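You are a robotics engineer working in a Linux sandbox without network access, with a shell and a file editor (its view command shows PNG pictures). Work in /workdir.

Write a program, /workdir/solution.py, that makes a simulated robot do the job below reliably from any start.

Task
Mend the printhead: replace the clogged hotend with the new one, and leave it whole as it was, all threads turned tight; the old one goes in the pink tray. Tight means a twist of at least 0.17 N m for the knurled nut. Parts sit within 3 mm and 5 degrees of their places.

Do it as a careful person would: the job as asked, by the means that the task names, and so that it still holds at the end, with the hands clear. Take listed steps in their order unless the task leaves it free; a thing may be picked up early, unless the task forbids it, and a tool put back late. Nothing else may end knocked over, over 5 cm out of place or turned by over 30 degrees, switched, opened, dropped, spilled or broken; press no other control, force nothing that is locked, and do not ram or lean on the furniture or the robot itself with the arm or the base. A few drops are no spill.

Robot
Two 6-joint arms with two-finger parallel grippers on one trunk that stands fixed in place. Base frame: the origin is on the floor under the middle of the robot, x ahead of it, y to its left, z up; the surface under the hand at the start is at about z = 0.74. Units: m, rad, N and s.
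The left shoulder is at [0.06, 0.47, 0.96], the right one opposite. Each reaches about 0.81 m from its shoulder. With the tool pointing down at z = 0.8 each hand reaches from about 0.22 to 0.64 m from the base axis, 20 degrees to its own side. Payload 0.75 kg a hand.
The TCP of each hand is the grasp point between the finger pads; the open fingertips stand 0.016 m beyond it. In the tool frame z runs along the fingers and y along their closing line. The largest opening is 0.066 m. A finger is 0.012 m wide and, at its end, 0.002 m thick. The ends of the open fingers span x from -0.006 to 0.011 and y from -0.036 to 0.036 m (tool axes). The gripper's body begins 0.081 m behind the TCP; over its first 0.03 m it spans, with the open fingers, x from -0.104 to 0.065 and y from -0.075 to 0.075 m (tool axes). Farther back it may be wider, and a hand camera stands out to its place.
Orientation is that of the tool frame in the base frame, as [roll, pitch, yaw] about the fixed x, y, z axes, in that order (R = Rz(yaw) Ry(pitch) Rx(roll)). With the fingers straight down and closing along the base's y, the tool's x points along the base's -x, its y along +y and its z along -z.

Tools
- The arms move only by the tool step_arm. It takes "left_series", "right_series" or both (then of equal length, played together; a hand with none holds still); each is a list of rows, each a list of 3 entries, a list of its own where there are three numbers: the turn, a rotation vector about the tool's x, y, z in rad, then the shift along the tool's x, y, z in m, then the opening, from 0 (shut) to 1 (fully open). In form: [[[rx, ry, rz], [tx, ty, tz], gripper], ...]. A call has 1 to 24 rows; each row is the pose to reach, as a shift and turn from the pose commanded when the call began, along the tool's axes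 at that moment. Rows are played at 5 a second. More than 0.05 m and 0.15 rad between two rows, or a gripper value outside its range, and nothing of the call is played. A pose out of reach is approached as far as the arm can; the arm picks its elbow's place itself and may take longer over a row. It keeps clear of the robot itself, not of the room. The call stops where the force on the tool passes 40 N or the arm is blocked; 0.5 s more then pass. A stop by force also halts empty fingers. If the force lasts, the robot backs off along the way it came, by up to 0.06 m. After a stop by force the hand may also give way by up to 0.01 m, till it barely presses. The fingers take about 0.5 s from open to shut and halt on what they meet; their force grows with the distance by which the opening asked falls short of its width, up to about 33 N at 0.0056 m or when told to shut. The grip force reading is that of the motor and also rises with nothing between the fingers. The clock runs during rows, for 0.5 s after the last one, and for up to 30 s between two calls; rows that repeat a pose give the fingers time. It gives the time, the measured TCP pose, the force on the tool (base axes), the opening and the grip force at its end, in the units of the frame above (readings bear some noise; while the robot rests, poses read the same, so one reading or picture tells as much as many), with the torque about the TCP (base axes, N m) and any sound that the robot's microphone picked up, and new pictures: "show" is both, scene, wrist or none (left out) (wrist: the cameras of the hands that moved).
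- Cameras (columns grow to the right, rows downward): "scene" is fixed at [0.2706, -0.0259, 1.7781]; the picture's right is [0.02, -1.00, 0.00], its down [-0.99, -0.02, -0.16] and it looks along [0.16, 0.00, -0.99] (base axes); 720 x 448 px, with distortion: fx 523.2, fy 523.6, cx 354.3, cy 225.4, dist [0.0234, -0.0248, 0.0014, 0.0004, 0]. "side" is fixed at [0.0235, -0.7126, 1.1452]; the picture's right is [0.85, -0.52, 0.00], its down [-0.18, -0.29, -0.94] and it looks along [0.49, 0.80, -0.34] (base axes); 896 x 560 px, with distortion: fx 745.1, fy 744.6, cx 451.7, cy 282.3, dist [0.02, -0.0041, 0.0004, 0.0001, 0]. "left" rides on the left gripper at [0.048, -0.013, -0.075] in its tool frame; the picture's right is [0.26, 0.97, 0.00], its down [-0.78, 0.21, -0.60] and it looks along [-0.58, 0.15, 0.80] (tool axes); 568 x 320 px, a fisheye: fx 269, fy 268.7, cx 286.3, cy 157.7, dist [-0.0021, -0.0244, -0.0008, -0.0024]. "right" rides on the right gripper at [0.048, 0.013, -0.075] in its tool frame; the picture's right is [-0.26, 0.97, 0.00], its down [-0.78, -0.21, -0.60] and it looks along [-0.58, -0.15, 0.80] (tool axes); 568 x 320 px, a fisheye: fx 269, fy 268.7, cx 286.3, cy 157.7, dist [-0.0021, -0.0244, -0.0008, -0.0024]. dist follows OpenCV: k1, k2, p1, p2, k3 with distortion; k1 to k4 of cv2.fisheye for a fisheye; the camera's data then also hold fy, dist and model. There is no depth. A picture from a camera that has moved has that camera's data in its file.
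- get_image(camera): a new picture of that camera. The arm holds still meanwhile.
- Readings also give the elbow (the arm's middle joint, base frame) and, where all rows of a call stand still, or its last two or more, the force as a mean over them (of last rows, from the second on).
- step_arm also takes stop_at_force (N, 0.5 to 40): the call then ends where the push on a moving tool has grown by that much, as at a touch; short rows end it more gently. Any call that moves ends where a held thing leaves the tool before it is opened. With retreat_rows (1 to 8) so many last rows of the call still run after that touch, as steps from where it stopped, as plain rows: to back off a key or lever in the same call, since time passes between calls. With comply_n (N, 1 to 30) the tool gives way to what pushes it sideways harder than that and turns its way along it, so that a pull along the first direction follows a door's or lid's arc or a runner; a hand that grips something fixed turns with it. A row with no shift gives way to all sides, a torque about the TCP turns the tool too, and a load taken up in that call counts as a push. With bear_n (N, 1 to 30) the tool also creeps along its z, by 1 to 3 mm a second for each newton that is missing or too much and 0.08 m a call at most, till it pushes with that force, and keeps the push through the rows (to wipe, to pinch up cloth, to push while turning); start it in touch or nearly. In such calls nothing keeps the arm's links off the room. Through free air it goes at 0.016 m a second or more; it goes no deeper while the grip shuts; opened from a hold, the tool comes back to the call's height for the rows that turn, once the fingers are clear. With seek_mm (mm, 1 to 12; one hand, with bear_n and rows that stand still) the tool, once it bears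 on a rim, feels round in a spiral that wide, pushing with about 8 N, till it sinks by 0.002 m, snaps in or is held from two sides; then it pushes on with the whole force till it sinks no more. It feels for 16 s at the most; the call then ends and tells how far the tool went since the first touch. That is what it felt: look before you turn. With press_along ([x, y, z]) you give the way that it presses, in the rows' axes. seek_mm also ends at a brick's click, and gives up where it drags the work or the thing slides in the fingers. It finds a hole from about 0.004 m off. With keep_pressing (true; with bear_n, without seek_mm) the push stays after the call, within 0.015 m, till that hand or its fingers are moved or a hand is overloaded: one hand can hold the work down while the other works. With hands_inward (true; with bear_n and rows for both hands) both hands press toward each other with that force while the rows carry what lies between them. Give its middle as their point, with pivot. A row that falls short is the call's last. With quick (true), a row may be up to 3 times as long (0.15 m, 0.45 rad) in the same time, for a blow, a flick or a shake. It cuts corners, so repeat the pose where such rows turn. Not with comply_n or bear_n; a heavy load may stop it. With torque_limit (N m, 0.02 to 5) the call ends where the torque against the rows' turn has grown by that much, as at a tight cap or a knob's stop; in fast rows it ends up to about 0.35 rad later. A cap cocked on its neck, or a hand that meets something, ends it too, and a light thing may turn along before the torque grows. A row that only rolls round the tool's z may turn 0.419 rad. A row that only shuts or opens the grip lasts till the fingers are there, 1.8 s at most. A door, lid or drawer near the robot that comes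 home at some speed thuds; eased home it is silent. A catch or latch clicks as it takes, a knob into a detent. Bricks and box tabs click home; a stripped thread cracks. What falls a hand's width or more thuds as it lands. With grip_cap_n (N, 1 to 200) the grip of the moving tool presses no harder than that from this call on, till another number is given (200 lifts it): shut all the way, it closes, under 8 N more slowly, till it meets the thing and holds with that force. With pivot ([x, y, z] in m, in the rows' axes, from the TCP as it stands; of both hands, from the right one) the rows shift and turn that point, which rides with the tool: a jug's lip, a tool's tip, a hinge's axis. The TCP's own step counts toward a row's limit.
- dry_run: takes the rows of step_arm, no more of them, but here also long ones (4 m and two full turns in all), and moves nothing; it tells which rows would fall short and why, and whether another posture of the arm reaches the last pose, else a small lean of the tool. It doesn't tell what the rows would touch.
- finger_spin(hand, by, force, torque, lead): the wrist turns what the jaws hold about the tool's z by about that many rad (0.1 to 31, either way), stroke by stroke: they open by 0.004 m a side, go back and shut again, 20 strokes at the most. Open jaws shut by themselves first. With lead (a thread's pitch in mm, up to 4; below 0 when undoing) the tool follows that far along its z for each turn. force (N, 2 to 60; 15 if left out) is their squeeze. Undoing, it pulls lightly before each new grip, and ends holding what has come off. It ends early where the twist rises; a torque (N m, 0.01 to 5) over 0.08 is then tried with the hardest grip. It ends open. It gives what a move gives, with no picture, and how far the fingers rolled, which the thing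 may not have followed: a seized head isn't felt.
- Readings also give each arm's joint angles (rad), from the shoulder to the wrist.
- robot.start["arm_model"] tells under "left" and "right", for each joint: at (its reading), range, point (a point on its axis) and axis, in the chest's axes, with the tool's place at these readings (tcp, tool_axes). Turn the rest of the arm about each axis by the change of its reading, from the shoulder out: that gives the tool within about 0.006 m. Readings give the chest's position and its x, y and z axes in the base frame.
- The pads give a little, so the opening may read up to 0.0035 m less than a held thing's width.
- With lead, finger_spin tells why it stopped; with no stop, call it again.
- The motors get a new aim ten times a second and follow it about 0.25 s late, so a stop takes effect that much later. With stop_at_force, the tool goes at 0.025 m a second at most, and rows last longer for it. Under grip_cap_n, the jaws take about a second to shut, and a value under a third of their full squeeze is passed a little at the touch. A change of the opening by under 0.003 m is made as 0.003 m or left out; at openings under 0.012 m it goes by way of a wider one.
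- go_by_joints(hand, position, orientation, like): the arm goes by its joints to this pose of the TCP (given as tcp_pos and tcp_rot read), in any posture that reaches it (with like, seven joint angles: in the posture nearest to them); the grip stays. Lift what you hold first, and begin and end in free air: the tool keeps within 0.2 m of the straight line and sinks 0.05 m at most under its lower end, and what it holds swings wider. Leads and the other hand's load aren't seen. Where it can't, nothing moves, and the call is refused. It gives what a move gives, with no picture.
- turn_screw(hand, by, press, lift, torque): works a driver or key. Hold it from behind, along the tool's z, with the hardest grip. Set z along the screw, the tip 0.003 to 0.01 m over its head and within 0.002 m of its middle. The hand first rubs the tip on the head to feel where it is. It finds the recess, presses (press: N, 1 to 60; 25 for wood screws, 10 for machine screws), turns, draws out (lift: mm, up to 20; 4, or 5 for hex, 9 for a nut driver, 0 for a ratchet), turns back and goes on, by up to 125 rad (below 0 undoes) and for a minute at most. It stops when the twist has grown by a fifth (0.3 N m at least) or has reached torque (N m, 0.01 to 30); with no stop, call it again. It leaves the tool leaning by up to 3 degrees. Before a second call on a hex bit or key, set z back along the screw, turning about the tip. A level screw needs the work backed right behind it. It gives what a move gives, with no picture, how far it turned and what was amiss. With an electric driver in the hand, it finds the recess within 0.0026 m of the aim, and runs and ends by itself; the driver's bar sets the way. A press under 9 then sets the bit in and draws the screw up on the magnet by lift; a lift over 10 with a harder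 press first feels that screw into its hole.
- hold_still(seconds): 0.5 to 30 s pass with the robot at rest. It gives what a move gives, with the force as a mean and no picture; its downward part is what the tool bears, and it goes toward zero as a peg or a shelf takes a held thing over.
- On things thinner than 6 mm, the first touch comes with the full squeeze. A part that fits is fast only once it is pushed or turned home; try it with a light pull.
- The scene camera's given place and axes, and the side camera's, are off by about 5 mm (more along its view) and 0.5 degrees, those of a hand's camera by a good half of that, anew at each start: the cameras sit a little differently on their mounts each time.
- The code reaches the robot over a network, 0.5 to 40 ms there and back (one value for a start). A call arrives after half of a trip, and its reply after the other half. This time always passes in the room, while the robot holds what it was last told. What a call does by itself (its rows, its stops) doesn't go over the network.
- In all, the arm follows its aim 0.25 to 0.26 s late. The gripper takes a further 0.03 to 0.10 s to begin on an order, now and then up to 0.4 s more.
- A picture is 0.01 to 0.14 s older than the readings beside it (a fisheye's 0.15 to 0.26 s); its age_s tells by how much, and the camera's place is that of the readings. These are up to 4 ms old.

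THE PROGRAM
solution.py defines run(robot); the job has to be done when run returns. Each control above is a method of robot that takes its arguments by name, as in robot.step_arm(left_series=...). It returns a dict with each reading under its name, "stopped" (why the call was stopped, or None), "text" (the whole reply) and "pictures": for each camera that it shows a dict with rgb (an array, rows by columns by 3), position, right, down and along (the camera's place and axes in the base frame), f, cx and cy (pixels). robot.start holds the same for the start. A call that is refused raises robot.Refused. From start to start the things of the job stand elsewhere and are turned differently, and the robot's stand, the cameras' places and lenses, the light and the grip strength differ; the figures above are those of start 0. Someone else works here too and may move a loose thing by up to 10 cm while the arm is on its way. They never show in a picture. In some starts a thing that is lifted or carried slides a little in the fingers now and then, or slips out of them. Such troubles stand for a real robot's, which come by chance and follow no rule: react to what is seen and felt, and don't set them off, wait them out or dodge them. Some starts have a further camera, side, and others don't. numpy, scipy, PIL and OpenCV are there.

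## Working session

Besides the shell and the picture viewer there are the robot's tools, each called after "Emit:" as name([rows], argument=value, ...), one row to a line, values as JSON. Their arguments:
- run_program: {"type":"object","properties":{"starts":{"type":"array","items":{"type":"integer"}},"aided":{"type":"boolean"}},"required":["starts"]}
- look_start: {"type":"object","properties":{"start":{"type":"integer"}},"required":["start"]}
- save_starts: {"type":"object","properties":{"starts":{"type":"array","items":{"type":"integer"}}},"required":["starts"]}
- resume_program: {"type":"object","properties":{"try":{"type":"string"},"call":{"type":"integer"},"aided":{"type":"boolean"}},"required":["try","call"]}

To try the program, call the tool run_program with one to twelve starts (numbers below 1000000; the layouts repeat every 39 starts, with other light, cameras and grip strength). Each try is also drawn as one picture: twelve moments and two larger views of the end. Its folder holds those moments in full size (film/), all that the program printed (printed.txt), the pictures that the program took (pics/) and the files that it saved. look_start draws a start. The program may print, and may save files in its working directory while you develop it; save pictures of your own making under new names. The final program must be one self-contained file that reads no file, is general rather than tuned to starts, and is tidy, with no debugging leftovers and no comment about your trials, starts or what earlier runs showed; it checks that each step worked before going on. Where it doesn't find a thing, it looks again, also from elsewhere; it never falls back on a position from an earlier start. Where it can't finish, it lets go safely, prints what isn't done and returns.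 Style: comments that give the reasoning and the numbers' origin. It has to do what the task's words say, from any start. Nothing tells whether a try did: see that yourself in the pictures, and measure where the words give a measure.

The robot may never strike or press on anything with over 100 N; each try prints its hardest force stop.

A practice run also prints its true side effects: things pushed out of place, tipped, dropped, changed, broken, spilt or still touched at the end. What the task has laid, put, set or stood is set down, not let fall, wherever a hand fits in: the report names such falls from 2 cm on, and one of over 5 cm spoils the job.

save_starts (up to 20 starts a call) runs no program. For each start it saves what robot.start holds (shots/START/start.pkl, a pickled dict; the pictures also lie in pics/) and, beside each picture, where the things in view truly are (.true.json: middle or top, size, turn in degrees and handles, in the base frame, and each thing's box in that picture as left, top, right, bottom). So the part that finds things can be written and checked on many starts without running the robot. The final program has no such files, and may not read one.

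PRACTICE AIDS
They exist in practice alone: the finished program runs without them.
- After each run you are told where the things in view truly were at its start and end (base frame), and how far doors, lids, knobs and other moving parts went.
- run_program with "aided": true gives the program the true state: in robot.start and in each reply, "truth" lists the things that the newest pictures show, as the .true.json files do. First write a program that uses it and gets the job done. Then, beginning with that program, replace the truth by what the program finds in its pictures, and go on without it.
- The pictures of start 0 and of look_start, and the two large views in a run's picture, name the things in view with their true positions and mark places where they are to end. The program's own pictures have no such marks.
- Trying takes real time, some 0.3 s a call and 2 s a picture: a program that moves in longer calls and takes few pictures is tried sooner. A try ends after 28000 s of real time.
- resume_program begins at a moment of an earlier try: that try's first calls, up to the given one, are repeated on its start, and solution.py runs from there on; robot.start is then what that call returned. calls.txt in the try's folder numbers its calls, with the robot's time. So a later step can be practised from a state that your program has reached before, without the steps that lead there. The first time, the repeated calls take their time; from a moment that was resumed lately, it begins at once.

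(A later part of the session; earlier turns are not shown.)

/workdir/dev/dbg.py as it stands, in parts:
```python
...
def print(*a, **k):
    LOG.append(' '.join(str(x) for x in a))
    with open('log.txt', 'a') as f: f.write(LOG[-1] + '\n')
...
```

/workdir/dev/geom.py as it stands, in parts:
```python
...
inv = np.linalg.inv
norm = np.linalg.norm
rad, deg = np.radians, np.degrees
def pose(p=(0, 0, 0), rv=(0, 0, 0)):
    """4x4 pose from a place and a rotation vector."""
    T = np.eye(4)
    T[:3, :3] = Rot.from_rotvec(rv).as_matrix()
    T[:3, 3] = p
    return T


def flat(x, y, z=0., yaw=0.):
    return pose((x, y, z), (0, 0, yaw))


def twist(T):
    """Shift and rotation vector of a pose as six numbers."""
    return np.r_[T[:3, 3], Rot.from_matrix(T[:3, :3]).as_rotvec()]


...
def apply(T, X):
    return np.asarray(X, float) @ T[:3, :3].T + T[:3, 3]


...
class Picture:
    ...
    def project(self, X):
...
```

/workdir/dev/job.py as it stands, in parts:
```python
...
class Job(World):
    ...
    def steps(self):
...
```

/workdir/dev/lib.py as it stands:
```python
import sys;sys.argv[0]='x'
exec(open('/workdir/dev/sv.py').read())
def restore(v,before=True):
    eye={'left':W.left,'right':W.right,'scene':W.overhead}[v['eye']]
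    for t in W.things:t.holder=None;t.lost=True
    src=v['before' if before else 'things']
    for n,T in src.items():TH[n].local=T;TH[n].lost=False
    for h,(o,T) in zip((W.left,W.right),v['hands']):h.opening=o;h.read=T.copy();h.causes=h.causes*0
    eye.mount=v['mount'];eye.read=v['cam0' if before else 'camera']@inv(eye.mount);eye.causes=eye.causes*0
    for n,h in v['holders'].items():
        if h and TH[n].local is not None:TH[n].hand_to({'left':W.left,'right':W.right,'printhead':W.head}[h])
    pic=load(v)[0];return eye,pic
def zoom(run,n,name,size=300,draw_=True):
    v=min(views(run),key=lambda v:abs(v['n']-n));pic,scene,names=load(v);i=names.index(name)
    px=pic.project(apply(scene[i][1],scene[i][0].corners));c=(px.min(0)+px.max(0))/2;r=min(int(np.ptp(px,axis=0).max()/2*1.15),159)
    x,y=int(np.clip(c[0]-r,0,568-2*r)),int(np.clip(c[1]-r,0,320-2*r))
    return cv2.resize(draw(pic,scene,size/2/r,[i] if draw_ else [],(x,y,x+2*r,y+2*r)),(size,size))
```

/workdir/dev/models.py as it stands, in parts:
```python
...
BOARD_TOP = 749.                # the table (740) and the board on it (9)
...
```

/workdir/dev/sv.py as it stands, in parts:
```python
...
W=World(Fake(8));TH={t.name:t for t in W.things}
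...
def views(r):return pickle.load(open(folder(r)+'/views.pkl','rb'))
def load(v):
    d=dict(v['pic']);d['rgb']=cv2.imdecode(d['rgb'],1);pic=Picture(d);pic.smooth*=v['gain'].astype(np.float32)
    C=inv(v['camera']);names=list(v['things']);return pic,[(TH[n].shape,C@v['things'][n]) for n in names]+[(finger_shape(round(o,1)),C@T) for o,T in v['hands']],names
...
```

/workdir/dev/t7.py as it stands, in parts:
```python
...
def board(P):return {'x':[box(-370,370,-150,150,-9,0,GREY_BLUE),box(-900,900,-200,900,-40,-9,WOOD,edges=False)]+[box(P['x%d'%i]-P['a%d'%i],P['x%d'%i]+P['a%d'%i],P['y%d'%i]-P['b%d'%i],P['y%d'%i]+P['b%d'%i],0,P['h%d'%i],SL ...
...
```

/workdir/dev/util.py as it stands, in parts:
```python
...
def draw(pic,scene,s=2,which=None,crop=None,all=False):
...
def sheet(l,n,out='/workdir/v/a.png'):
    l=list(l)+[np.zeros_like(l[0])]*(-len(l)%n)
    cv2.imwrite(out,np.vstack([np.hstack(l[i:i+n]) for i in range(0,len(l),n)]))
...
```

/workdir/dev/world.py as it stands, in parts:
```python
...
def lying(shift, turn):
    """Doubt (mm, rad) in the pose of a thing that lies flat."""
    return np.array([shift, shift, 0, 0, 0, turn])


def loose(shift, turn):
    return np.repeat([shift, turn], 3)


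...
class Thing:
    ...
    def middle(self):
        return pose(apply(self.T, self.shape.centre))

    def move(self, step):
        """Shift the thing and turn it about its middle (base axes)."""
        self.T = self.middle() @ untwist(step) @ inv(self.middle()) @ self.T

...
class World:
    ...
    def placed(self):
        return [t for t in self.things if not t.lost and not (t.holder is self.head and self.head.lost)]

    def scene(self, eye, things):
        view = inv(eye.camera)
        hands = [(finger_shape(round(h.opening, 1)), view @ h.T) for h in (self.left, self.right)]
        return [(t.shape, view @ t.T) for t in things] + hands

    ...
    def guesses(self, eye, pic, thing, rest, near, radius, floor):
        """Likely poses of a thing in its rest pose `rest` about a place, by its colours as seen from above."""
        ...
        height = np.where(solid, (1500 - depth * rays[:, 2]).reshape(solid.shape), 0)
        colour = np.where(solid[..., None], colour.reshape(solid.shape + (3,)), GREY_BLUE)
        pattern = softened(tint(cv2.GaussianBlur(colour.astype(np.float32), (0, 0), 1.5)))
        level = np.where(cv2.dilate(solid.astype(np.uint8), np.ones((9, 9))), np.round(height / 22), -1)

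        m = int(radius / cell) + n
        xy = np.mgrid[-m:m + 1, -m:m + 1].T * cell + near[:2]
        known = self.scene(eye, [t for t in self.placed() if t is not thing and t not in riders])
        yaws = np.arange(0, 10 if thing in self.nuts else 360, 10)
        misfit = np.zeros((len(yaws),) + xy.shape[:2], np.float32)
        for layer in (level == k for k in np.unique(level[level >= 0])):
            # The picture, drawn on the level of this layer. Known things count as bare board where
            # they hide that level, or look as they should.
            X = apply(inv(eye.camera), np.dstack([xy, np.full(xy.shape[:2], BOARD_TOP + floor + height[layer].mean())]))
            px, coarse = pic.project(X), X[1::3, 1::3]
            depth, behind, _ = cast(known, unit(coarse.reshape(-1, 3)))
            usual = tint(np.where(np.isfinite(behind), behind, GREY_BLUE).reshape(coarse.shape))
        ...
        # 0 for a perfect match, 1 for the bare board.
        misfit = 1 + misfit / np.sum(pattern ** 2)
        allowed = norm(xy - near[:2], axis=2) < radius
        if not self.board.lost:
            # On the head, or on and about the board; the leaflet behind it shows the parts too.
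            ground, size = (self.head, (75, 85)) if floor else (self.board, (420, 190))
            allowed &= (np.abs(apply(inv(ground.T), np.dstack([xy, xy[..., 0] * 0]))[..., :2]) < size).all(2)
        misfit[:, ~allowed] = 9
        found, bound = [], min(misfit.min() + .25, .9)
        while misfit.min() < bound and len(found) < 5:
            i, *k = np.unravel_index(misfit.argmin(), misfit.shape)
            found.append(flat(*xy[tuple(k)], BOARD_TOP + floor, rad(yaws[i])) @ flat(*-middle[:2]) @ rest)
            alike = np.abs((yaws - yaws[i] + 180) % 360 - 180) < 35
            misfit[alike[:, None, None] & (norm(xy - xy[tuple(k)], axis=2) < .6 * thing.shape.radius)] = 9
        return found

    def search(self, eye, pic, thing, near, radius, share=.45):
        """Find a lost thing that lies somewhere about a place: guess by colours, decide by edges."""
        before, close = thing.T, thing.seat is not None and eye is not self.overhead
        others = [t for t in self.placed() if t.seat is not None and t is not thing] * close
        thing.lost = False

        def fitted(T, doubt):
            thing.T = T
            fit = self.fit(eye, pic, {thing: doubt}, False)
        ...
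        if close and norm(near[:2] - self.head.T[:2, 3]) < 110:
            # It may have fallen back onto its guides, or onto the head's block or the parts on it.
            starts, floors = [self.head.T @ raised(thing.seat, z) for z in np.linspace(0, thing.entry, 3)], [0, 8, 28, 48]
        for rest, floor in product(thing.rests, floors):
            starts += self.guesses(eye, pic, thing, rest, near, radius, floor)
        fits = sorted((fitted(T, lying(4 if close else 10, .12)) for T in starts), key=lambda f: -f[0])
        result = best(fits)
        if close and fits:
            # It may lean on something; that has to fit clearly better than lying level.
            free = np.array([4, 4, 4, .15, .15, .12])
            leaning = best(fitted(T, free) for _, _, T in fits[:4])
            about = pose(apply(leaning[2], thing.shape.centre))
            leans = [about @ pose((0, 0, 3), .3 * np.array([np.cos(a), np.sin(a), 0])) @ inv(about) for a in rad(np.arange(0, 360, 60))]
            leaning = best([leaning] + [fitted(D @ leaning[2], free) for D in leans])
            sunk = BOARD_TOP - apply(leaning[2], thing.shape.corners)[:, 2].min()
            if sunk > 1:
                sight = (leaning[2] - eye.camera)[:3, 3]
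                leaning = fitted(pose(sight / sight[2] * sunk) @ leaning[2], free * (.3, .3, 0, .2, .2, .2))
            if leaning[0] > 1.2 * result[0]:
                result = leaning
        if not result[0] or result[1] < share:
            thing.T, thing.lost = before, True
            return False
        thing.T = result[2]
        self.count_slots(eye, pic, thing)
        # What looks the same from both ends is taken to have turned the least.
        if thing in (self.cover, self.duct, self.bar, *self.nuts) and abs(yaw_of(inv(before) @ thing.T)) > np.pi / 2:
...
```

View /workdir/v/a.png

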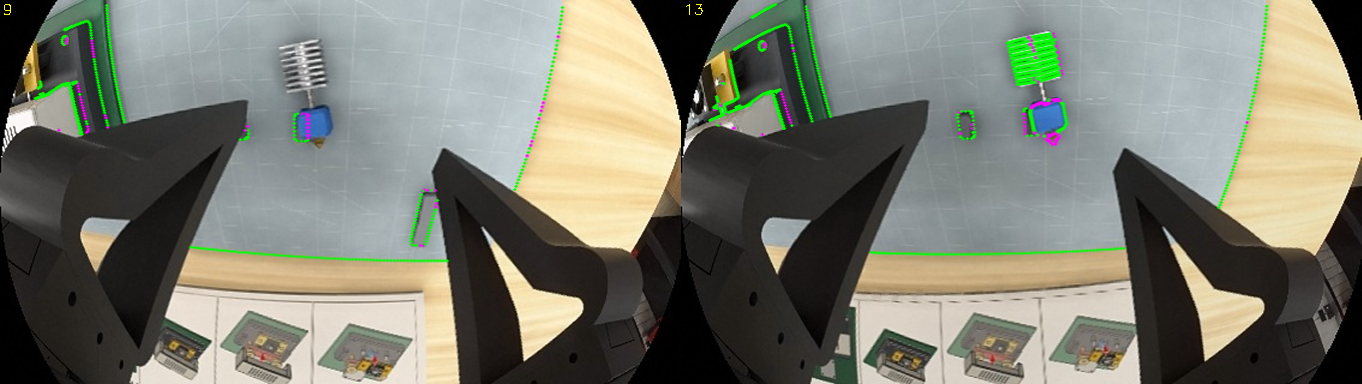

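```bash
cd /workdir; cat > /tmp/d5.py <<'E'
exec(open('/workdir/dev/lib.py').read())
ims=[]
for n,c in ((9,(258,80)),(13,(296,76))):
    v=[v for v in views((27,4)) if v['n']==n][0];pic=load(v)[0]
    ims.append(cv2.resize(pic.rgb[c[1]-60:c[1]+60,c[0]-45:c[0]+45,::-1],None,fx=4,fy=4,interpolation=cv2.INTER_CUBIC))
print([t for t in v['truth'] if t['name']=='new hotend'])
cv2.imwrite('/workdir/v/a.png',np.hstack(ims))
E
python3 /tmp/d5.py; python3 - <<'E'
import json
for s in range(39):
    for t in json.load(open('/workdir/shots/%d/pics/000_scene.true.json'%s))['things']:
        if t['name']=='new hotend':print((s,t['tilt'],round(t['centre'][2]*1e3-749)),end=' ')
E
```

```text
[{'name': 'new hotend', 'centre': [0.458, 0.348, 0.762], 'size': [0.022, 0.062, 0.016], 'yaw': 101.0, 'tilt': 9, 'foot_top_z': [0.749, 0.775]}]
(0, 90, 11) (1, 0, 8) (2, 12, 13) (3, 8, 12) (4, 9, 13) (5, 0, 8) (6, 0, 8) (7, 1, 9) (8, 0, 8) (9, 7, 11) (10, 14, 12) (11, 11, 14) (12, 17, 11) (13, 0, 8) (14, 11, 12) (15, 8, 12) (16, 0, 8) (17, 0, 8) (18, 0, 8) (19, 7, 12) (20, 27, 12) (21, 0, 14) (22, 0, 8) (23, 0, 8) (24, 0, 8) (25, 6, 11) (26, 6, 11) (27, 0, 8) (28, 0, 8) (29, 0, 8) (30, 0, 8) (31, 9, 13) (32, 14, 10) (33, 0, 8) (34, 0, 8) (35, 9, 13) (36, 0, 8) (37, 3, 10) (38, 0, 8) 
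```

View /workdir/v/a.png

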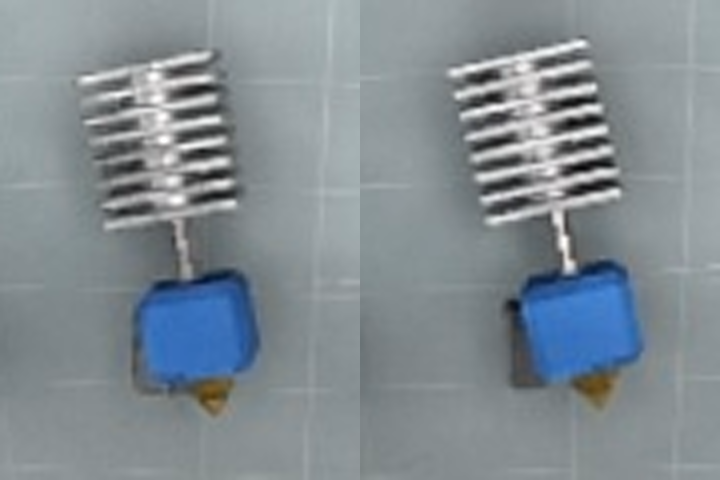

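```bash
cd /workdir; cat > /tmp/d6.py <<'E'
exec(open('/workdir/dev/lib.py').read())
k=np.array([1,1,1,57.3,57.3,57.3]);np.set_printoptions(precision=1);ims=[]
def show(pic,eye,th):
    sc=W.scene(eye,W.placed());i=W.placed().index(th);c=pic.project(apply(sc[i][1],th.shape.centre)).astype(int)
    ims.append(draw(pic,sc,3.5,[i],(c[0]-40,c[1]-56,c[0]+40,c[1]+56)))
for n in (9,13):
    v=[v for v in views((27,4)) if v['n']==n][0];eye,pic=restore(v,False);th=W.new;th.lost=False;H=inv(W.board.T)
    T0=W.board.T@flat(-216,7,13,rad(192))@pose(rv=(-rad(9),0,0))@pose(-th.shape.centre)
    th.T=T0
    for d in (np.array([4,4,4,.15,.15,.12]),loose(1,.05)):
        fit=W.fit(eye,pic,{th:d},False);th.move(fit.steps[0]);print(n,twist(inv(T0)@th.T)*k,'%.2f'%fit.share[0],fit.count)
    show(pic,eye,th)
    for rest in th.rests:
      for T in W.guesses(eye,pic,th,rest,T0[:3,3],100,0):
        th.T=T;fit=W.fit(eye,pic,{th:lying(4,.12)},False);th.move(fit.steps[0]);print('   ',twist(inv(T0)@T)*k,twist(inv(T0)@th.T)*k,'%.2f'%fit.share[0],fit.count)
sheet(ims,2)
E
python3 /tmp/d6.py
```

```text
9 [ 0.5  0.7  0.3 -0.9  3.9 -0.3] 0.88 [472]
9 [ 0.4  0.7  0.4 -0.9  4.  -0.3] 0.87 [467]
    [-31.  -30.9  -7.2   7.1  -7.   88.9] [-34.6 -32.7  -7.5   7.1  -6.9  88. ] 0.19 [108]
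    [  31.8  -36.3   -8.1    6.5    7.9 -100.7] [ 33.2 -35.1  -7.9   6.9   7.4 -94.4] 0.11 [80]
    [ -0.2 -63.9 -12.4   0.1 -14.1 178.6] [  -0.1  -65.2  -12.6    0.1   14.1 -178.8] 0.27 [144]
    [  24.   -54.4  -10.9    3.9   11.1 -140.5] [  19.5  -60.2  -11.8    3.9   11.1 -141.1] 0.16 [91]
    [-26.3 -50.5 -10.3   4.8 -10.1 128.8] [-28.9 -52.  -10.6   5.2  -9.7 122.9] 0.18 [95]
    [ 33.3 -24.6   4.8  83.7  71.1 -73.5] [ 35.  -27.4   4.4  78.6  74.3 -67.8] 0.13 [88]
    [-30.7 -38.3   2.7 -61.9  63.1  72.7] [-34.7 -39.    2.6 -60.4  64.1  71.3] 0.18 [92]
    [  34.4  -47.4    1.2  110.3   46.6 -104.3] [  29.1  -50.     0.8  107.9   49.4 -101.5] 0.08 [46]
    [  3.8   1.8   9.   31.2  89.8 -17.4] [  5.5  -0.3   8.7  30.8  89.9 -16.9] 0.23 [83]
    [-20.7 -55.7  -0.1 -97.6  29.6 103.5] [-21.  -61.3  -1.  -91.5  36.7  98.4] 0.13 [45]
13 [ 0.6  1.   0.9 -1.  -0.1 -0.2] 0.92 [442]
13 [ 0.7  1.1  0.9 -1.  -0.2 -0.2] 0.92 [441]
    [-29.7 -30.   -7.1   7.1  -7.   88.9] [-33.2 -29.7  -7.    7.3  -6.6  83.9] 0.16 [111]
    [ 32.8 -30.   -7.1   7.    7.1 -90.7] [ 34.5 -33.7  -7.6   7.    7.1 -90.6] 0.14 [93]
    [  0.9 -64.1 -12.5   0.1 -14.1 178.6] [ -0.7 -65.  -12.6   0.3 -14.  177.4] 0.23 [111]
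    [  27.8  -50.3  -10.3    4.7   10.3 -130.6] [  29.9  -47.4   -9.8    5.6    9.2 -117.2] 0.15 [86]
    [-25.  -49.6 -10.2   4.8 -10.1 128.8] [-28.3 -50.6 -10.3   5.4  -9.5 120.5] 0.14 [78]
    [-30.3 -36.1   3.  -61.9  63.1  72.7] [-35.2 -36.7   2.9 -57.2  66.3  68.4] 0.13 [90]
    [ 32.5 -20.3   5.5  76.5  75.5 -65.5] [ 34.8 -26.9   4.5  77.7  74.8 -66.8] 0.11 [70]
    [  4.    2.9   9.2  31.2  89.8 -17.4] [ 2.4  2.2  9.1 23.3 90.4 -9.3] 0.31 [121]
    [-20.7 -55.7  -0.1 -97.6  29.6 103.5] [-18.2 -58.3  -0.5 -92.5  35.6  99.3] 0.08 [42]
    [  34.6  -46.3    1.4  110.3   46.6 -104.3] [  31.6  -51.4    0.6  109.3   47.9 -103. ] 0.07 [38]
```

View /workdir/v/a.png

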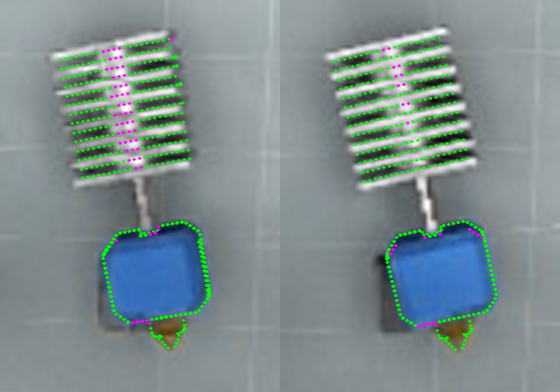

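```bash
cd /workdir; python3 - <<'E'
s=open('dev/world.py').read()
a=s.index("        found, bound = [], min(misfit.min()");b=s.index("    def search(self, eye")
s=s[:a]+'''        # A heatsink looks lighter or darker than the board, as one sees between its fins or not.
        # So the colours tell where a hotend is, but every turn about that place has to be tried.
        slack, most = (.7, 24) if thing in (self.old, self.new) else (.25, 5)
        found, bound = [], misfit.min() + slack * (misfit.min() < .9)
        while misfit.min() < bound and len(found) < most:
            i, row, column = np.unravel_index(misfit.argmin(), misfit.shape)
            found.append(flat(*xy[row, column], BOARD_TOP + floor, rad(yaws[i])) @ flat(*-middle[:2]) @ rest)
            misfit[i, norm(xy - xy[row, column], axis=2) < (12 if len(yaws) == 1 else np.inf)] = 9
        return found

'''+s[b:]
s=s.replace("yaws = np.arange(0, 10 if thing in self.nuts else 360, 10)","yaws = np.arange(0, 1 if thing in self.nuts else 360, 15)")
open('dev/world.py','w').write(s)
E
time dev/par t8.py "[22,24,(27,0),(27,20),(27,21),(27,4)]" hotend;  dev/build "LAST=1"
```

```text
(27, 4) 13 new hotend 1.00 True [  9.   0.  -0.   1. -52.   2.] 7.6s
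bad 1 of 5
bad 0 of 4
real	0m41.547s
user	1m11.194s
sys	0m0.436s
```

Emit:
run_program(starts=[1,2,3,4,9,10,11,12,14,19,31,32], aided=true)

```text
start 1: the program ran to its end; ended at 22 s after 9 calls; force stops 0; side effects: none; picture: runs/028_start1/film.png
truly, at the start (base frame, m): printhead middle [0.495, 0.135, 0.781], turned -46.0 degrees; new hotend middle [0.335, 0.289, 0.757], turned -126.0 degrees; clamp bar middle [0.491, 0.131, 0.798], turned -46.0 degrees; fan duct middle [0.461, 0.101, 0.801], turned -46.0 degrees; head cover middle [0.491, 0.131, 0.802], turned -46.0 degrees; clogged hotend middle [0.478, 0.119, 0.785], turned -46.0 degrees; pink tray top [0.623, -0.118, 0.753], turned -46.0 degrees; print head kit board middle [0.491, 0.131, 0.748], turned -46.0 degrees; scrap tray middle [0.623, -0.118, 0.759], turned -46.0 degrees
truly, at the end (base frame, m): printhead middle [0.495, 0.135, 0.781], turned -46.0 degrees; new hotend middle [0.335, 0.289, 0.757], turned -126.0 degrees; clamp bar middle [0.491, 0.131, 0.798], turned -46.0 degrees; fan duct middle [0.461, 0.101, 0.801], turned -46.0 degrees; head cover middle [0.491, 0.131, 0.802], turned -46.0 degrees; clogged hotend middle [0.478, 0.119, 0.785], turned -46.0 degrees; pink tray top [0.623, -0.118, 0.753], turned -46.0 degrees; print head kit board middle [0.491, 0.131, 0.748], turned -46.0 degrees; white shipping carton front bottom flap middle [0.406, 0.236, 0.587], turned to 0.0 degrees (shut 90.0, open 0.0)
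truly, parts that move: white shipping carton front bottom flap turns from 90 (shut) to 0 (open) degrees: 0 at the start, 0 to 0 on the way, 0 at the end
== finished call 9 t 22 cpu 19 |  | troubles 0

start 2: the program ran to its end; ended at 22 s after 9 calls; force stops 0; side effects: none; picture: runs/028_start2/film.png
truly, at the start (base frame, m): printhead middle [0.429, 0.059, 0.781], turned -91.0 degrees; new hotend middle [0.441, 0.267, 0.762], turned 35.0 degrees; fan duct middle [0.381, 0.06, 0.801], turned -91.0 degrees; head cover middle [0.424, 0.059, 0.802], turned -91.0 degrees; clogged hotend middle [0.406, 0.059, 0.785], turned -91.0 degrees; pink tray top [0.339, -0.21, 0.753], turned -91.0 degrees; print head kit board middle [0.424, 0.059, 0.748], turned -91.0 degrees; scrap tray middle [0.339, -0.21, 0.759], turned -91.0 degrees; print head leaflet middle [0.721, 0.162, 0.873], turned -98.0 degrees
truly, at the end (base frame, m): printhead middle [0.429, 0.059, 0.781], turned -91.0 degrees; new hotend middle [0.441, 0.267, 0.762], turned 35.0 degrees; fan duct middle [0.381, 0.06, 0.801], turned -91.0 degrees; head cover middle [0.424, 0.059, 0.802], turned -91.0 degrees; clogged hotend middle [0.406, 0.059, 0.785], turned -91.0 degrees; pink tray top [0.339, -0.21, 0.753], turned -91.0 degrees; print head kit board middle [0.424, 0.059, 0.748], turned -91.0 degrees; print head leaflet middle [0.721, 0.162, 0.873], turned -98.0 degrees; scrap tray middle [0.339, -0.21, 0.759], turned -91.0 degrees
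== finished call 9 t 22 cpu 18 |  | troubles 0

start 3: the program ran to its end; ended at 22 s after 9 calls; force stops 0; side effects: none; picture: runs/028_start3/film.png
truly, at the start (base frame, m): printhead middle [0.404, 0.118, 0.781], turned -90.0 degrees; new hotend middle [0.403, 0.312, 0.761], turned 145.0 degrees; fan duct middle [0.356, 0.118, 0.801], turned -90.0 degrees; head cover middle [0.399, 0.118, 0.802], turned -90.0 degrees; clogged hotend middle [0.381, 0.118, 0.785], turned -90.0 degrees; pink tray top [0.319, -0.152, 0.753], turned -90.0 degrees; scrap tray middle [0.319, -0.152, 0.759], turned -90.0 degrees; print head kit board middle [0.399, 0.118, 0.748], turned -90.0 degrees; print head leaflet middle [0.743, 0.164, 0.873], turned -74.0 degrees
truly, at the end (base frame, m): printhead middle [0.404, 0.118, 0.781], turned -90.0 degrees; new hotend middle [0.403, 0.312, 0.761], turned 145.0 degrees; fan duct middle [0.356, 0.118, 0.801], turned -90.0 degrees; head cover middle [0.399, 0.118, 0.802], turned -90.0 degrees; clogged hotend middle [0.381, 0.118, 0.785], turned -90.0 degrees; pink tray top [0.319, -0.152, 0.753], turned -90.0 degrees; print head kit board middle [0.399, 0.118, 0.748], turned -90.0 degrees; print head leaflet middle [0.743, 0.164, 0.873], turned -74.0 degrees; scrap tray middle [0.319, -0.152, 0.759], turned -90.0 degrees
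== finished call 9 t 22 cpu 19 |  | troubles 0

start 4: the program ran to its end; ended at 22 s after 9 calls; force stops 0; side effects: none; picture: runs/028_start4/film.png
truly, at the start (base frame, m): printhead middle [0.452, 0.132, 0.781], turned -91.0 degrees; new hotend middle [0.458, 0.348, 0.762], turned 101.0 degrees; clamp bar middle [0.447, 0.133, 0.798], turned -91.0 degrees; fan duct middle [0.404, 0.133, 0.801], turned -91.0 degrees; head cover middle [0.447, 0.133, 0.802], turned -91.0 degrees; clogged hotend middle [0.429, 0.133, 0.785], turned -91.0 degrees; pink tray top [0.361, -0.136, 0.753], turned -91.0 degrees; scrap tray middle [0.361, -0.136, 0.759], turned -91.0 degrees; print head kit board middle [0.447, 0.133, 0.748], turned -91.0 degrees; print head leaflet middle [0.763, 0.246, 0.873], turned -87.0 degrees
truly, at the end (base frame, m): printhead middle [0.452, 0.132, 0.781], turned -91.0 degrees; new hotend middle [0.458, 0.348, 0.762], turned 101.0 degrees; clamp bar middle [0.447, 0.133, 0.798], turned -91.0 degrees; fan duct middle [0.404, 0.133, 0.801], turned -91.0 degrees; head cover middle [0.447, 0.133, 0.802], turned -91.0 degrees; clogged hotend middle [0.429, 0.133, 0.785], turned -91.0 degrees; pink tray top [0.361, -0.136, 0.753], turned -91.0 degrees; print head kit board middle [0.447, 0.133, 0.748], turned -91.0 degrees; print head leaflet middle [0.763, 0.246, 0.873], turned -87.0 degrees; scrap tray middle [0.361, -0.136, 0.759], turned -91.0 degrees
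== finished call 9 t 22 cpu 20 |  | troubles 0

start 9: the program ran to its end; ended at 25 s after 9 calls; force stops 0; side effects: none; picture: runs/028_start9/film.png
truly, at the start (base frame, m): printhead middle [0.476, 0.111, 0.781], turned -88.0 degrees; new hotend middle [0.366, 0.315, 0.76], turned -45.0 degrees; fan duct middle [0.428, 0.109, 0.801], turned -88.0 degrees; head cover middle [0.471, 0.111, 0.802], turned -88.0 degrees; clogged hotend middle [0.453, 0.11, 0.785], turned -88.0 degrees; pink tray top [0.403, -0.163, 0.753], turned -88.0 degrees; scrap tray middle [0.403, -0.163, 0.759], turned -88.0 degrees; print head kit board middle [0.471, 0.111, 0.748], turned -88.0 degrees
truly, at the end (base frame, m): printhead middle [0.476, 0.111, 0.781], turned -88.0 degrees; new hotend middle [0.366, 0.315, 0.76], turned -45.0 degrees; fan duct middle [0.428, 0.109, 0.801], turned -88.0 degrees; head cover middle [0.471, 0.111, 0.802], turned -88.0 degrees; clogged hotend middle [0.453, 0.11, 0.785], turned -88.0 degrees; pink tray top [0.403, -0.163, 0.753], turned -88.0 degrees; print head kit board middle [0.471, 0.111, 0.748], turned -88.0 degrees; scrap tray middle [0.403, -0.163, 0.759], turned -88.0 degrees
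== finished call 9 t 25 cpu 21 |  | troubles 0

start 10: the program ran to its end; ended at 22 s after 9 calls; force stops 0; side effects: none; picture: runs/028_start10/film.png
truly, at the start (base frame, m): printhead middle [0.456, 0.102, 0.781], turned -91.0 degrees; new hotend middle [0.46, 0.281, 0.761], turned -127.0 degrees; fan duct middle [0.408, 0.103, 0.801], turned -91.0 degrees; head cover middle [0.451, 0.102, 0.802], turned -91.0 degrees; clogged hotend middle [0.433, 0.103, 0.785], turned -91.0 degrees; pink tray top [0.367, -0.166, 0.753], turned -91.0 degrees; scrap tray middle [0.367, -0.166, 0.759], turned -91.0 degrees; print head kit board middle [0.451, 0.102, 0.748], turned -91.0 degrees
truly, at the end (base frame, m): printhead middle [0.456, 0.102, 0.781], turned -91.0 degrees; new hotend middle [0.46, 0.281, 0.761], turned -127.0 degrees; fan duct middle [0.408, 0.103, 0.801], turned -91.0 degrees; head cover middle [0.451, 0.102, 0.802], turned -91.0 degrees; clogged hotend middle [0.433, 0.103, 0.785], turned -91.0 degrees; pink tray top [0.367, -0.166, 0.753], turned -91.0 degrees; print head kit board middle [0.451, 0.102, 0.748], turned -91.0 degrees; print head leaflet middle [0.772, 0.185, 0.873], turned -87.0 degrees; scrap tray middle [0.367, -0.166, 0.759], turned -91.0 degrees
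== finished call 9 t 22 cpu 18 |  | troubles 0

start 11: the program ran to its end; ended at 23 s after 9 calls; force stops 0; side effects: none; picture: runs/028_start11/film.png
truly, at the start (base frame, m): printhead middle [0.411, 0.082, 0.781], turned -90.0 degrees; new hotend middle [0.448, 0.24, 0.763], turned -127.0 degrees; clamp bar middle [0.406, 0.082, 0.798], turned -90.0 degrees; fan duct middle [0.363, 0.082, 0.801], turned -90.0 degrees; head cover middle [0.406, 0.082, 0.802], turned -90.0 degrees; clogged hotend middle [0.388, 0.082, 0.785], turned -90.0 degrees; pink tray top [0.325, -0.188, 0.753], turned -90.0 degrees; print head kit board middle [0.406, 0.082, 0.748], turned -90.0 degrees; scrap tray middle [0.325, -0.188, 0.759], turned -90.0 degrees; print head leaflet middle [0.714, 0.075, 0.873], turned -101.0 degrees
truly, at the end (base frame, m): printhead middle [0.411, 0.082, 0.781], turned -90.0 degrees; new hotend middle [0.448, 0.24, 0.763], turned -127.0 degrees; clamp bar middle [0.406, 0.082, 0.798], turned -90.0 degrees; fan duct middle [0.363, 0.082, 0.801], turned -90.0 degrees; head cover middle [0.406, 0.082, 0.802], turned -90.0 degrees; clogged hotend middle [0.388, 0.082, 0.785], turned -90.0 degrees; pink tray top [0.325, -0.188, 0.753], turned -90.0 degrees; print head kit board middle [0.406, 0.082, 0.748], turned -90.0 degrees; print head leaflet middle [0.714, 0.075, 0.873], turned -101.0 degrees; scrap tray middle [0.325, -0.188, 0.759], turned -90.0 degrees
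== finished call 9 t 23 cpu 20 |  | troubles 0

start 12: the program ran to its end; ended at 22 s after 9 calls; force stops 0; side effects: none; picture: runs/028_start12/film.png
truly, at the start (base frame, m): printhead middle [0.418, 0.08, 0.781], turned -89.0 degrees; new hotend middle [0.295, 0.283, 0.76], turned -69.0 degrees; clamp bar middle [0.413, 0.08, 0.798], turned -89.0 degrees; fan duct middle [0.37, 0.079, 0.801], turned -89.0 degrees; head cover middle [0.413, 0.08, 0.802], turned -89.0 degrees; clogged hotend middle [0.395, 0.08, 0.785], turned -89.0 degrees; pink tray top [0.34, -0.192, 0.753], turned -89.0 degrees; scrap tray middle [0.34, -0.192, 0.759], turned -89.0 degrees; print head kit board middle [0.413, 0.08, 0.748], turned -89.0 degrees; print head leaflet middle [0.744, 0.061, 0.873], turned -75.0 degrees
truly, at the end (base frame, m): printhead middle [0.418, 0.08, 0.781], turned -89.0 degrees; new hotend middle [0.295, 0.283, 0.76], turned -69.0 degrees; clamp bar middle [0.413, 0.08, 0.798], turned -89.0 degrees; fan duct middle [0.37, 0.079, 0.801], turned -89.0 degrees; head cover middle [0.413, 0.08, 0.802], turned -89.0 degrees; clogged hotend middle [0.395, 0.08, 0.785], turned -89.0 degrees; pink tray top [0.34, -0.192, 0.753], turned -89.0 degrees; print head kit board middle [0.413, 0.08, 0.748], turned -89.0 degrees; scrap tray middle [0.34, -0.192, 0.759], turned -89.0 degrees
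== finished call 9 t 22 cpu 18 |  | troubles 0

start 14: the program ran to its end; ended at 21 s after 9 calls; force stops 0; side effects: none; picture: runs/028_start14/film.png
truly, at the start (base frame, m): printhead middle [0.462, 0.194, 0.781], turned -93.0 degrees; new hotend middle [0.35, 0.397, 0.761], turned -116.0 degrees; clamp bar middle [0.457, 0.194, 0.798], turned -93.0 degrees; fan duct middle [0.414, 0.197, 0.801], turned -93.0 degrees; head cover middle [0.457, 0.194, 0.802], turned -93.0 degrees; clogged hotend middle [0.439, 0.195, 0.785], turned -93.0 degrees; pink tray top [0.363, -0.071, 0.753], turned -93.0 degrees; scrap tray middle [0.363, -0.071, 0.759], turned -93.0 degrees; print head kit board middle [0.457, 0.194, 0.748], turned -93.0 degrees; print head leaflet middle [0.768, 0.232, 0.873], turned -94.0 degrees
truly, at the end (base frame, m): printhead middle [0.462, 0.194, 0.781], turned -93.0 degrees; new hotend middle [0.35, 0.397, 0.761], turned -116.0 degrees; clamp bar middle [0.457, 0.194, 0.798], turned -93.0 degrees; fan duct middle [0.414, 0.197, 0.801], turned -93.0 degrees; head cover middle [0.457, 0.194, 0.802], turned -93.0 degrees; clogged hotend middle [0.439, 0.195, 0.785], turned -93.0 degrees; pink tray top [0.363, -0.071, 0.753], turned -93.0 degrees; print head kit board middle [0.457, 0.194, 0.748], turned -93.0 degrees
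== finished call 9 t 21 cpu 18 |  | troubles 0

start 19: the program ran to its end; ended at 22 s after 9 calls; force stops 0; side effects: none; picture: runs/028_start19/film.png
truly, at the start (base frame, m): printhead middle [0.466, 0.053, 0.781], turned -87.0 degrees; new hotend middle [0.372, 0.256, 0.761], turned 16.0 degrees; clamp bar middle [0.461, 0.053, 0.798], turned -87.0 degrees; fan duct middle [0.418, 0.051, 0.801], turned -87.0 degrees; head cover middle [0.461, 0.053, 0.802], turned -87.0 degrees; clogged hotend middle [0.443, 0.052, 0.785], turned -87.0 degrees; pink tray top [0.394, -0.22, 0.753], turned -87.0 degrees; scrap tray middle [0.394, -0.22, 0.759], turned -87.0 degrees; print head kit board middle [0.461, 0.053, 0.748], turned -87.0 degrees
truly, at the end (base frame, m): printhead middle [0.466, 0.053, 0.781], turned -87.0 degrees; new hotend middle [0.372, 0.256, 0.761], turned 16.0 degrees; clamp bar middle [0.461, 0.053, 0.798], turned -87.0 degrees; fan duct middle [0.418, 0.051, 0.801], turned -87.0 degrees; head cover middle [0.461, 0.053, 0.802], turned -87.0 degrees; clogged hotend middle [0.443, 0.052, 0.785], turned -87.0 degrees; pink tray top [0.394, -0.22, 0.753], turned -87.0 degrees; print head kit board middle [0.461, 0.053, 0.748], turned -87.0 degrees; scrap tray middle [0.394, -0.22, 0.759], turned -87.0 degrees
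== finished call 9 t 22 cpu 18 |  | troubles 0

start 31: the program ran to its end; ended at 24 s after 9 calls; force stops 0; side effects: none; picture: runs/028_start31/film.png
truly, at the start (base frame, m): printhead middle [0.401, -0.009, 0.781], turned -89.0 degrees; new hotend middle [0.407, 0.178, 0.762], turned 47.0 degrees; fan duct middle [0.353, -0.01, 0.801], turned -89.0 degrees; head cover middle [0.396, -0.009, 0.802], turned -89.0 degrees; clogged hotend middle [0.378, -0.01, 0.785], turned -89.0 degrees; pink tray top [0.321, -0.281, 0.753], turned -89.0 degrees; print head kit board middle [0.396, -0.009, 0.748], turned -89.0 degrees; scrap tray middle [0.321, -0.281, 0.759], turned -89.0 degrees; print head leaflet middle [0.721, 0.048, 0.873], turned -104.0 degrees
truly, at the end (base frame, m): printhead middle [0.401, -0.009, 0.781], turned -89.0 degrees; new hotend middle [0.407, 0.178, 0.762], turned 47.0 degrees; fan duct middle [0.353, -0.01, 0.801], turned -89.0 degrees; head cover middle [0.396, -0.009, 0.802], turned -89.0 degrees; clogged hotend middle [0.378, -0.01, 0.785], turned -89.0 degrees; pink tray top [0.321, -0.281, 0.753], turned -89.0 degrees; print head kit board middle [0.396, -0.009, 0.748], turned -89.0 degrees; scrap tray middle [0.321, -0.281, 0.759], turned -89.0 degrees; print head leaflet middle [0.721, 0.048, 0.873], turned -104.0 degrees
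== finished call 9 t 24 cpu 19 |  | troubles 0

start 32: the program ran to its end; ended at 22 s after 9 calls; force stops 0; side effects: none; picture: runs/028_start32/film.png
truly, at the start (base frame, m): printhead middle [0.423, 0.063, 0.781], turned -91.0 degrees; new hotend middle [0.309, 0.221, 0.759], turned -45.0 degrees; fan duct middle [0.375, 0.064, 0.801], turned -91.0 degrees; head cover middle [0.418, 0.064, 0.802], turned -91.0 degrees; clogged hotend middle [0.4, 0.064, 0.785], turned -91.0 degrees; pink tray top [0.332, -0.205, 0.753], turned -91.0 degrees; scrap tray middle [0.332, -0.205, 0.759], turned -91.0 degrees; print head kit board middle [0.418, 0.064, 0.748], turned -91.0 degrees; print head leaflet middle [0.732, 0.09, 0.873], turned -100.0 degrees
truly, at the end (base frame, m): printhead middle [0.423, 0.063, 0.781], turned -91.0 degrees; new hotend middle [0.309, 0.221, 0.759], turned -45.0 degrees; clamp bar middle [0.418, 0.064, 0.798], turned -91.0 degrees; fan duct middle [0.375, 0.064, 0.801], turned -91.0 degrees; head cover middle [0.418, 0.064, 0.802], turned -91.0 degrees; clogged hotend middle [0.4, 0.064, 0.785], turned -91.0 degrees; pink tray top [0.332, -0.205, 0.753], turned -91.0 degrees; print head kit board middle [0.418, 0.064, 0.748], turned -91.0 degrees; scrap tray middle [0.332, -0.205, 0.759], turned -91.0 degrees
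== finished call 9 t 22 cpu 18 |  | troubles 0
```

```bash
cd /workdir; for d in runs/028*; do echo $d $(stat -c '%w' $d/log.txt | cut -c12-19); grep -E "found new|truth new|!!|Error" $d/log.txt | sed 's/;.*//' | cut -c1-200 ; done
```

```text
runs/028_start1 22:45:18
  4 found new hotend 0.54 [-206.1  -10.6    0.    -0.     0.  -102. ]
   truth new hotend [-221.9   -3.1    8. ] -80/0
  9 found new hotend 0.92 [-204.7    1.2    0.     0.    -0.   -80.3]
runs/028_start10 22:45:41
  4 found new hotend 0.53 [-167.6   21.2    0.     0.     0.   -39.2]
   truth new hotend [-179.     5.9   12. ] -36/14
  9 found new hotend 0.98 [-169.1   23.     8.    13.6    3.6  -36.9]
runs/028_start11 22:45:18
  4 found new hotend 0.58 [-149.7   56.6    0.     0.     0.   -36.1]
   truth new hotend [-158.   42.   14.] -37/11
  9 found new hotend 0.91 [-148.3   55.9    1.8   -9.7    3.5  -36.7]
runs/028_start12 22:44:58
  4 found new hotend 0.59 [-216.3  -97.7    0.    -0.     0.    27.8]
   truth new hotend [-205.1 -114.4   11. ] 20/17
  9 found new hotend 0.89 [-209.8  -95.2    2.8    3.9  -15.1   20.2]
runs/028_start14 22:45:37
  4 found new hotend 0.58 [-187.3 -101.2    0.    -0.    -0.   -29.5]
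   truth new hotend [-196.9 -117.5   12. ] -23/11
  9 found new hotend 0.98 [-190.4 -102.3    7.8   11.9    3.4  -23.4]
runs/028_start19 22:44:57
  4 found new hotend 0.50 [-224.2  -81.6    0.     0.     0.   105.2]
   truth new hotend [-207.6  -78.2   12. ] 103/7
  9 found new hotend 0.72 [-224.6  -80.8    7.8   16.8   -6.1  104.9]
runs/028_start2 22:44:56
  4 found new hotend 0.55 [-225.9    7.7    0.     0.    -0.   121.3]
   truth new hotend [-208.2   13.4   13. ] 126/12
  9 found new hotend 0.95 [-223.6    5.7    2.8    6.7  -14.2  124.3]
runs/028_start3 22:44:57
  4 found new hotend 0.69 [-178.9   -4.5    0.    -0.     0.  -122.2]
   truth new hotend [-194.    4.   12.] 235/8
  9 found new hotend 0.96 [-181.2   -7.9    5.   -13.     0.6 -124. ]
runs/028_start31 22:45:40
  4 found new hotend 0.47 [-200.6    5.1    0.    -0.    -0.   135.4]
   truth new hotend [-186.9   14.3   13. ] 136/9
  9 found new hotend 0.85 [-197.5    5.2    0.     0.    -0.   135.3]
runs/028_start32 22:45:16
  4 found new hotend 0.69 [-176.4 -114.4    0.    -0.     0.    74.9]
   truth new hotend [-156.  -111.7   10. ] 46/14
  9 found new hotend 0.97 [-168.7 -101.7    5.3    1.4    8.8   46.1]
runs/028_start4 22:45:15
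  4 found new hotend 0.61 [-217.8   -8.1    0.     0.     0.  -174.2]
   truth new hotend [-216.1    7.2   13. ] 192/9
  9 found new hotend 0.94 [-212.7  -10.6    2.2    1.8   15.6 -167.6]
runs/028_start9 22:45:39
  4 found new hotend 0.51 [-226.5  -84.4    0.     0.    -0.    51.1]
   truth new hotend [-207.7  -97.8   11. ] 43/7
  9 found new hotend 0.89 [-221.4  -82.7   -0.    -0.    -0.    44.4]
```

```bash
cd /workdir; python3 - <<'E'
s=open('dev/world.py').read()
s=s.replace('''            # It may lean on something; that has to fit clearly better than lying level.
''','''            # It may lean on something. For a part that was set down level, that has to fit clearly better.
''')
s=s.replace("if leaning[0] > 1.2 * result[0]:","if leaning[0] > (.9 if thing is self.new else 1.2) * result[0]:")
open('dev/world.py','w').write(s)
E
cat > dev/brief <<'E'
#!/bin/sh
# condensed log of runs
for d in "$@"; do echo "### $d"; grep -E "^==|!!|Error|stopped in|heard|truth" $d/log.txt | grep -v "truth $" | sed -e 's/ (the readings are.*//' -e 's/cpu [0-9]*//' | cut -c1-${W:-170}; done
E
chmod +x dev/brief; dev/build ""
```

```text
(no output)
```

Emit:
run_program(starts=[20,0,1,31], aided=true)

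```text
start 20: the program ran to its end; ended at 1100 s after 739 calls; force stops 0; side effects: none; picture: runs/029_start20/film.png
truly, at the start (base frame, m): printhead middle [0.424, 0.036, 0.781], turned -87.0 degrees; new hotend middle [0.46, 0.206, 0.761], turned 162.0 degrees; fan duct middle [0.376, 0.033, 0.801], turned -87.0 degrees; head cover middle [0.419, 0.035, 0.802], turned -87.0 degrees; clogged hotend middle [0.401, 0.034, 0.785], turned -87.0 degrees; pink tray top [0.353, -0.239, 0.753], turned -87.0 degrees; print head kit board middle [0.419, 0.035, 0.748], turned -87.0 degrees; scrap tray middle [0.353, -0.239, 0.759], turned -87.0 degrees; print head leaflet middle [0.737, 0.039, 0.873], turned -100.0 degrees
truly, at the end (base frame, m): printhead middle [0.393, 0.078, 0.781], turned -85.0 degrees; new hotend middle [0.37, 0.075, 0.785], turned -85.0 degrees; clamp bar middle [0.388, 0.076, 0.798], turned -86.0 degrees; fan duct middle [0.353, 0.172, 0.757], turned 4.0 degrees; knurled nut middle [0.385, 0.111, 0.81], turned -152.0 degrees; knurled nut middle [0.479, -0.032, 0.756], turned -172.0 degrees; head cover middle [0.382, 0.3, 0.773], turned -87.0 degrees; clogged hotend middle [0.353, -0.237, 0.761], turned -57.0 degrees; pink tray top [0.353, -0.239, 0.753], turned -87.0 degrees; print head kit board middle [0.417, 0.036, 0.748], turned -87.0 degrees; scrap tray middle [0.353, -0.239, 0.759], turned -87.0 degrees; print head leaflet middle [0.737, 0.039, 0.873], turned -100.0 degrees
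== 10 call 429 t 634 cpu 52: tighten the left nut |    [739] left hand out of reach, approached as far as the arm can: row 3 (row 3: the arm is stretched; short by 0.009 m and 0.0 rad) | troubles 8

start 0: the program ran to its end; ended at 1141 s after 780 calls; force stops 1, the hardest at 40 N; side effects: none; picture: runs/029_start0/film.png
truly, at the start (base frame, m): printhead middle [0.484, 0.057, 0.781], turned -91.0 degrees; new hotend middle [0.511, 0.248, 0.76], turned 171.0 degrees; clamp bar middle [0.479, 0.057, 0.798], turned -91.0 degrees; fan duct middle [0.436, 0.057, 0.801], turned -91.0 degrees; head cover middle [0.479, 0.057, 0.802], turned -91.0 degrees; clogged hotend middle [0.461, 0.057, 0.785], turned -91.0 degrees; pink tray top [0.394, -0.212, 0.753], turned -91.0 degrees; scrap tray middle [0.394, -0.212, 0.759], turned -91.0 degrees; print head kit board middle [0.479, 0.057, 0.748], turned -91.0 degrees
truly, at the end (base frame, m): printhead middle [0.442, 0.105, 0.781], turned -85.0 degrees; new hotend middle [0.419, 0.103, 0.785], turned -84.0 degrees; clamp bar middle [0.437, 0.104, 0.798], turned -85.0 degrees; fan duct middle [0.383, 0.309, 0.757], turned -91.0 degrees; knurled nut middle [0.434, 0.139, 0.81], turned -96.0 degrees; knurled nut middle [0.525, 0.344, 0.756], turned -69.0 degrees; head cover middle [0.462, 0.246, 0.773], turned -91.0 degrees; clogged hotend middle [0.396, -0.214, 0.761], turned -61.0 degrees; pink tray top [0.394, -0.212, 0.753], turned -91.0 degrees; scrap tray middle [0.394, -0.212, 0.759], turned -91.0 degrees
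== 10 call 460 t 670 cpu 86: tighten the left nut |    [780] stops so far: 1, the hardest at 40 N | troubles 7

start 1: the program ran to its end; ended at 657 s after 418 calls; force stops 0; side effects: none; picture: runs/029_start1/film.png
truly, at the start (base frame, m): printhead middle [0.495, 0.135, 0.781], turned -46.0 degrees; new hotend middle [0.335, 0.289, 0.757], turned -126.0 degrees; clamp bar middle [0.491, 0.131, 0.798], turned -46.0 degrees; fan duct middle [0.461, 0.101, 0.801], turned -46.0 degrees; head cover middle [0.491, 0.131, 0.802], turned -46.0 degrees; clogged hotend middle [0.478, 0.119, 0.785], turned -46.0 degrees; pink tray top [0.623, -0.118, 0.753], turned -46.0 degrees; print head kit board middle [0.491, 0.131, 0.748], turned -46.0 degrees; scrap tray middle [0.623, -0.118, 0.759], turned -46.0 degrees
truly, at the end (base frame, m): printhead middle [0.494, 0.136, 0.781], turned -46.0 degrees; new hotend middle [0.335, 0.288, 0.757], turned -126.0 degrees; clamp bar middle [0.337, 0.132, 0.753], turned -45.0 degrees; fan duct middle [0.408, 0.047, 0.757], turned -46.0 degrees; knurled nut middle [0.408, 0.217, 0.756], turned -91.0 degrees; knurled nut middle [0.365, 0.176, 0.756], turned -57.0 degrees; head cover middle [0.428, 0.316, 0.773], turned -46.0 degrees; clogged hotend middle [0.267, 0.219, 0.757], turned 144.0 degrees; pink tray top [0.623, -0.118, 0.753], turned -46.0 degrees
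== 7 call 262 t 398 cpu 32: lay the clogged hotend in the tray | le "solution.py", line 789, in check
    raise Trouble('the %s arm was stopped: %s' % (self.side, self.reply['stopped'] or 'out of reach'))
<run_path>.Trouble: the right arm was stopped: out of reach
 | troubles 5

start 31: the program ran to its end; ended at 92 s after 47 calls; force stops 0; side effects: none; picture: runs/029_start31/film.png
truly, at the start (base frame, m): printhead middle [0.401, -0.009, 0.781], turned -89.0 degrees; new hotend middle [0.407, 0.178, 0.762], turned 47.0 degrees; fan duct middle [0.353, -0.01, 0.801], turned -89.0 degrees; head cover middle [0.396, -0.009, 0.802], turned -89.0 degrees; clogged hotend middle [0.378, -0.01, 0.785], turned -89.0 degrees; pink tray top [0.321, -0.281, 0.753], turned -89.0 degrees; print head kit board middle [0.396, -0.009, 0.748], turned -89.0 degrees; scrap tray middle [0.321, -0.281, 0.759], turned -89.0 degrees; print head leaflet middle [0.721, 0.048, 0.873], turned -104.0 degrees
truly, at the end (base frame, m): printhead middle [0.4, -0.009, 0.781], turned -89.0 degrees; new hotend middle [0.407, 0.178, 0.762], turned 47.0 degrees; fan duct middle [0.352, -0.011, 0.801], turned -89.0 degrees; head cover middle [0.395, -0.01, 0.803], turned -89.0 degrees; clogged hotend middle [0.377, -0.01, 0.785], turned -89.0 degrees; pink tray top [0.321, -0.281, 0.753], turned -89.0 degrees; scrap tray middle [0.321, -0.281, 0.759], turned -89.0 degrees
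== 2 call 9 t 23 cpu 18: take the cover off |    [45] right hand out of reach, approached as far as the arm can: row 1 (row 1: the arm can't take that pose from this posture; short by 0.02 m and 0.087 rad) | troubles 5
```

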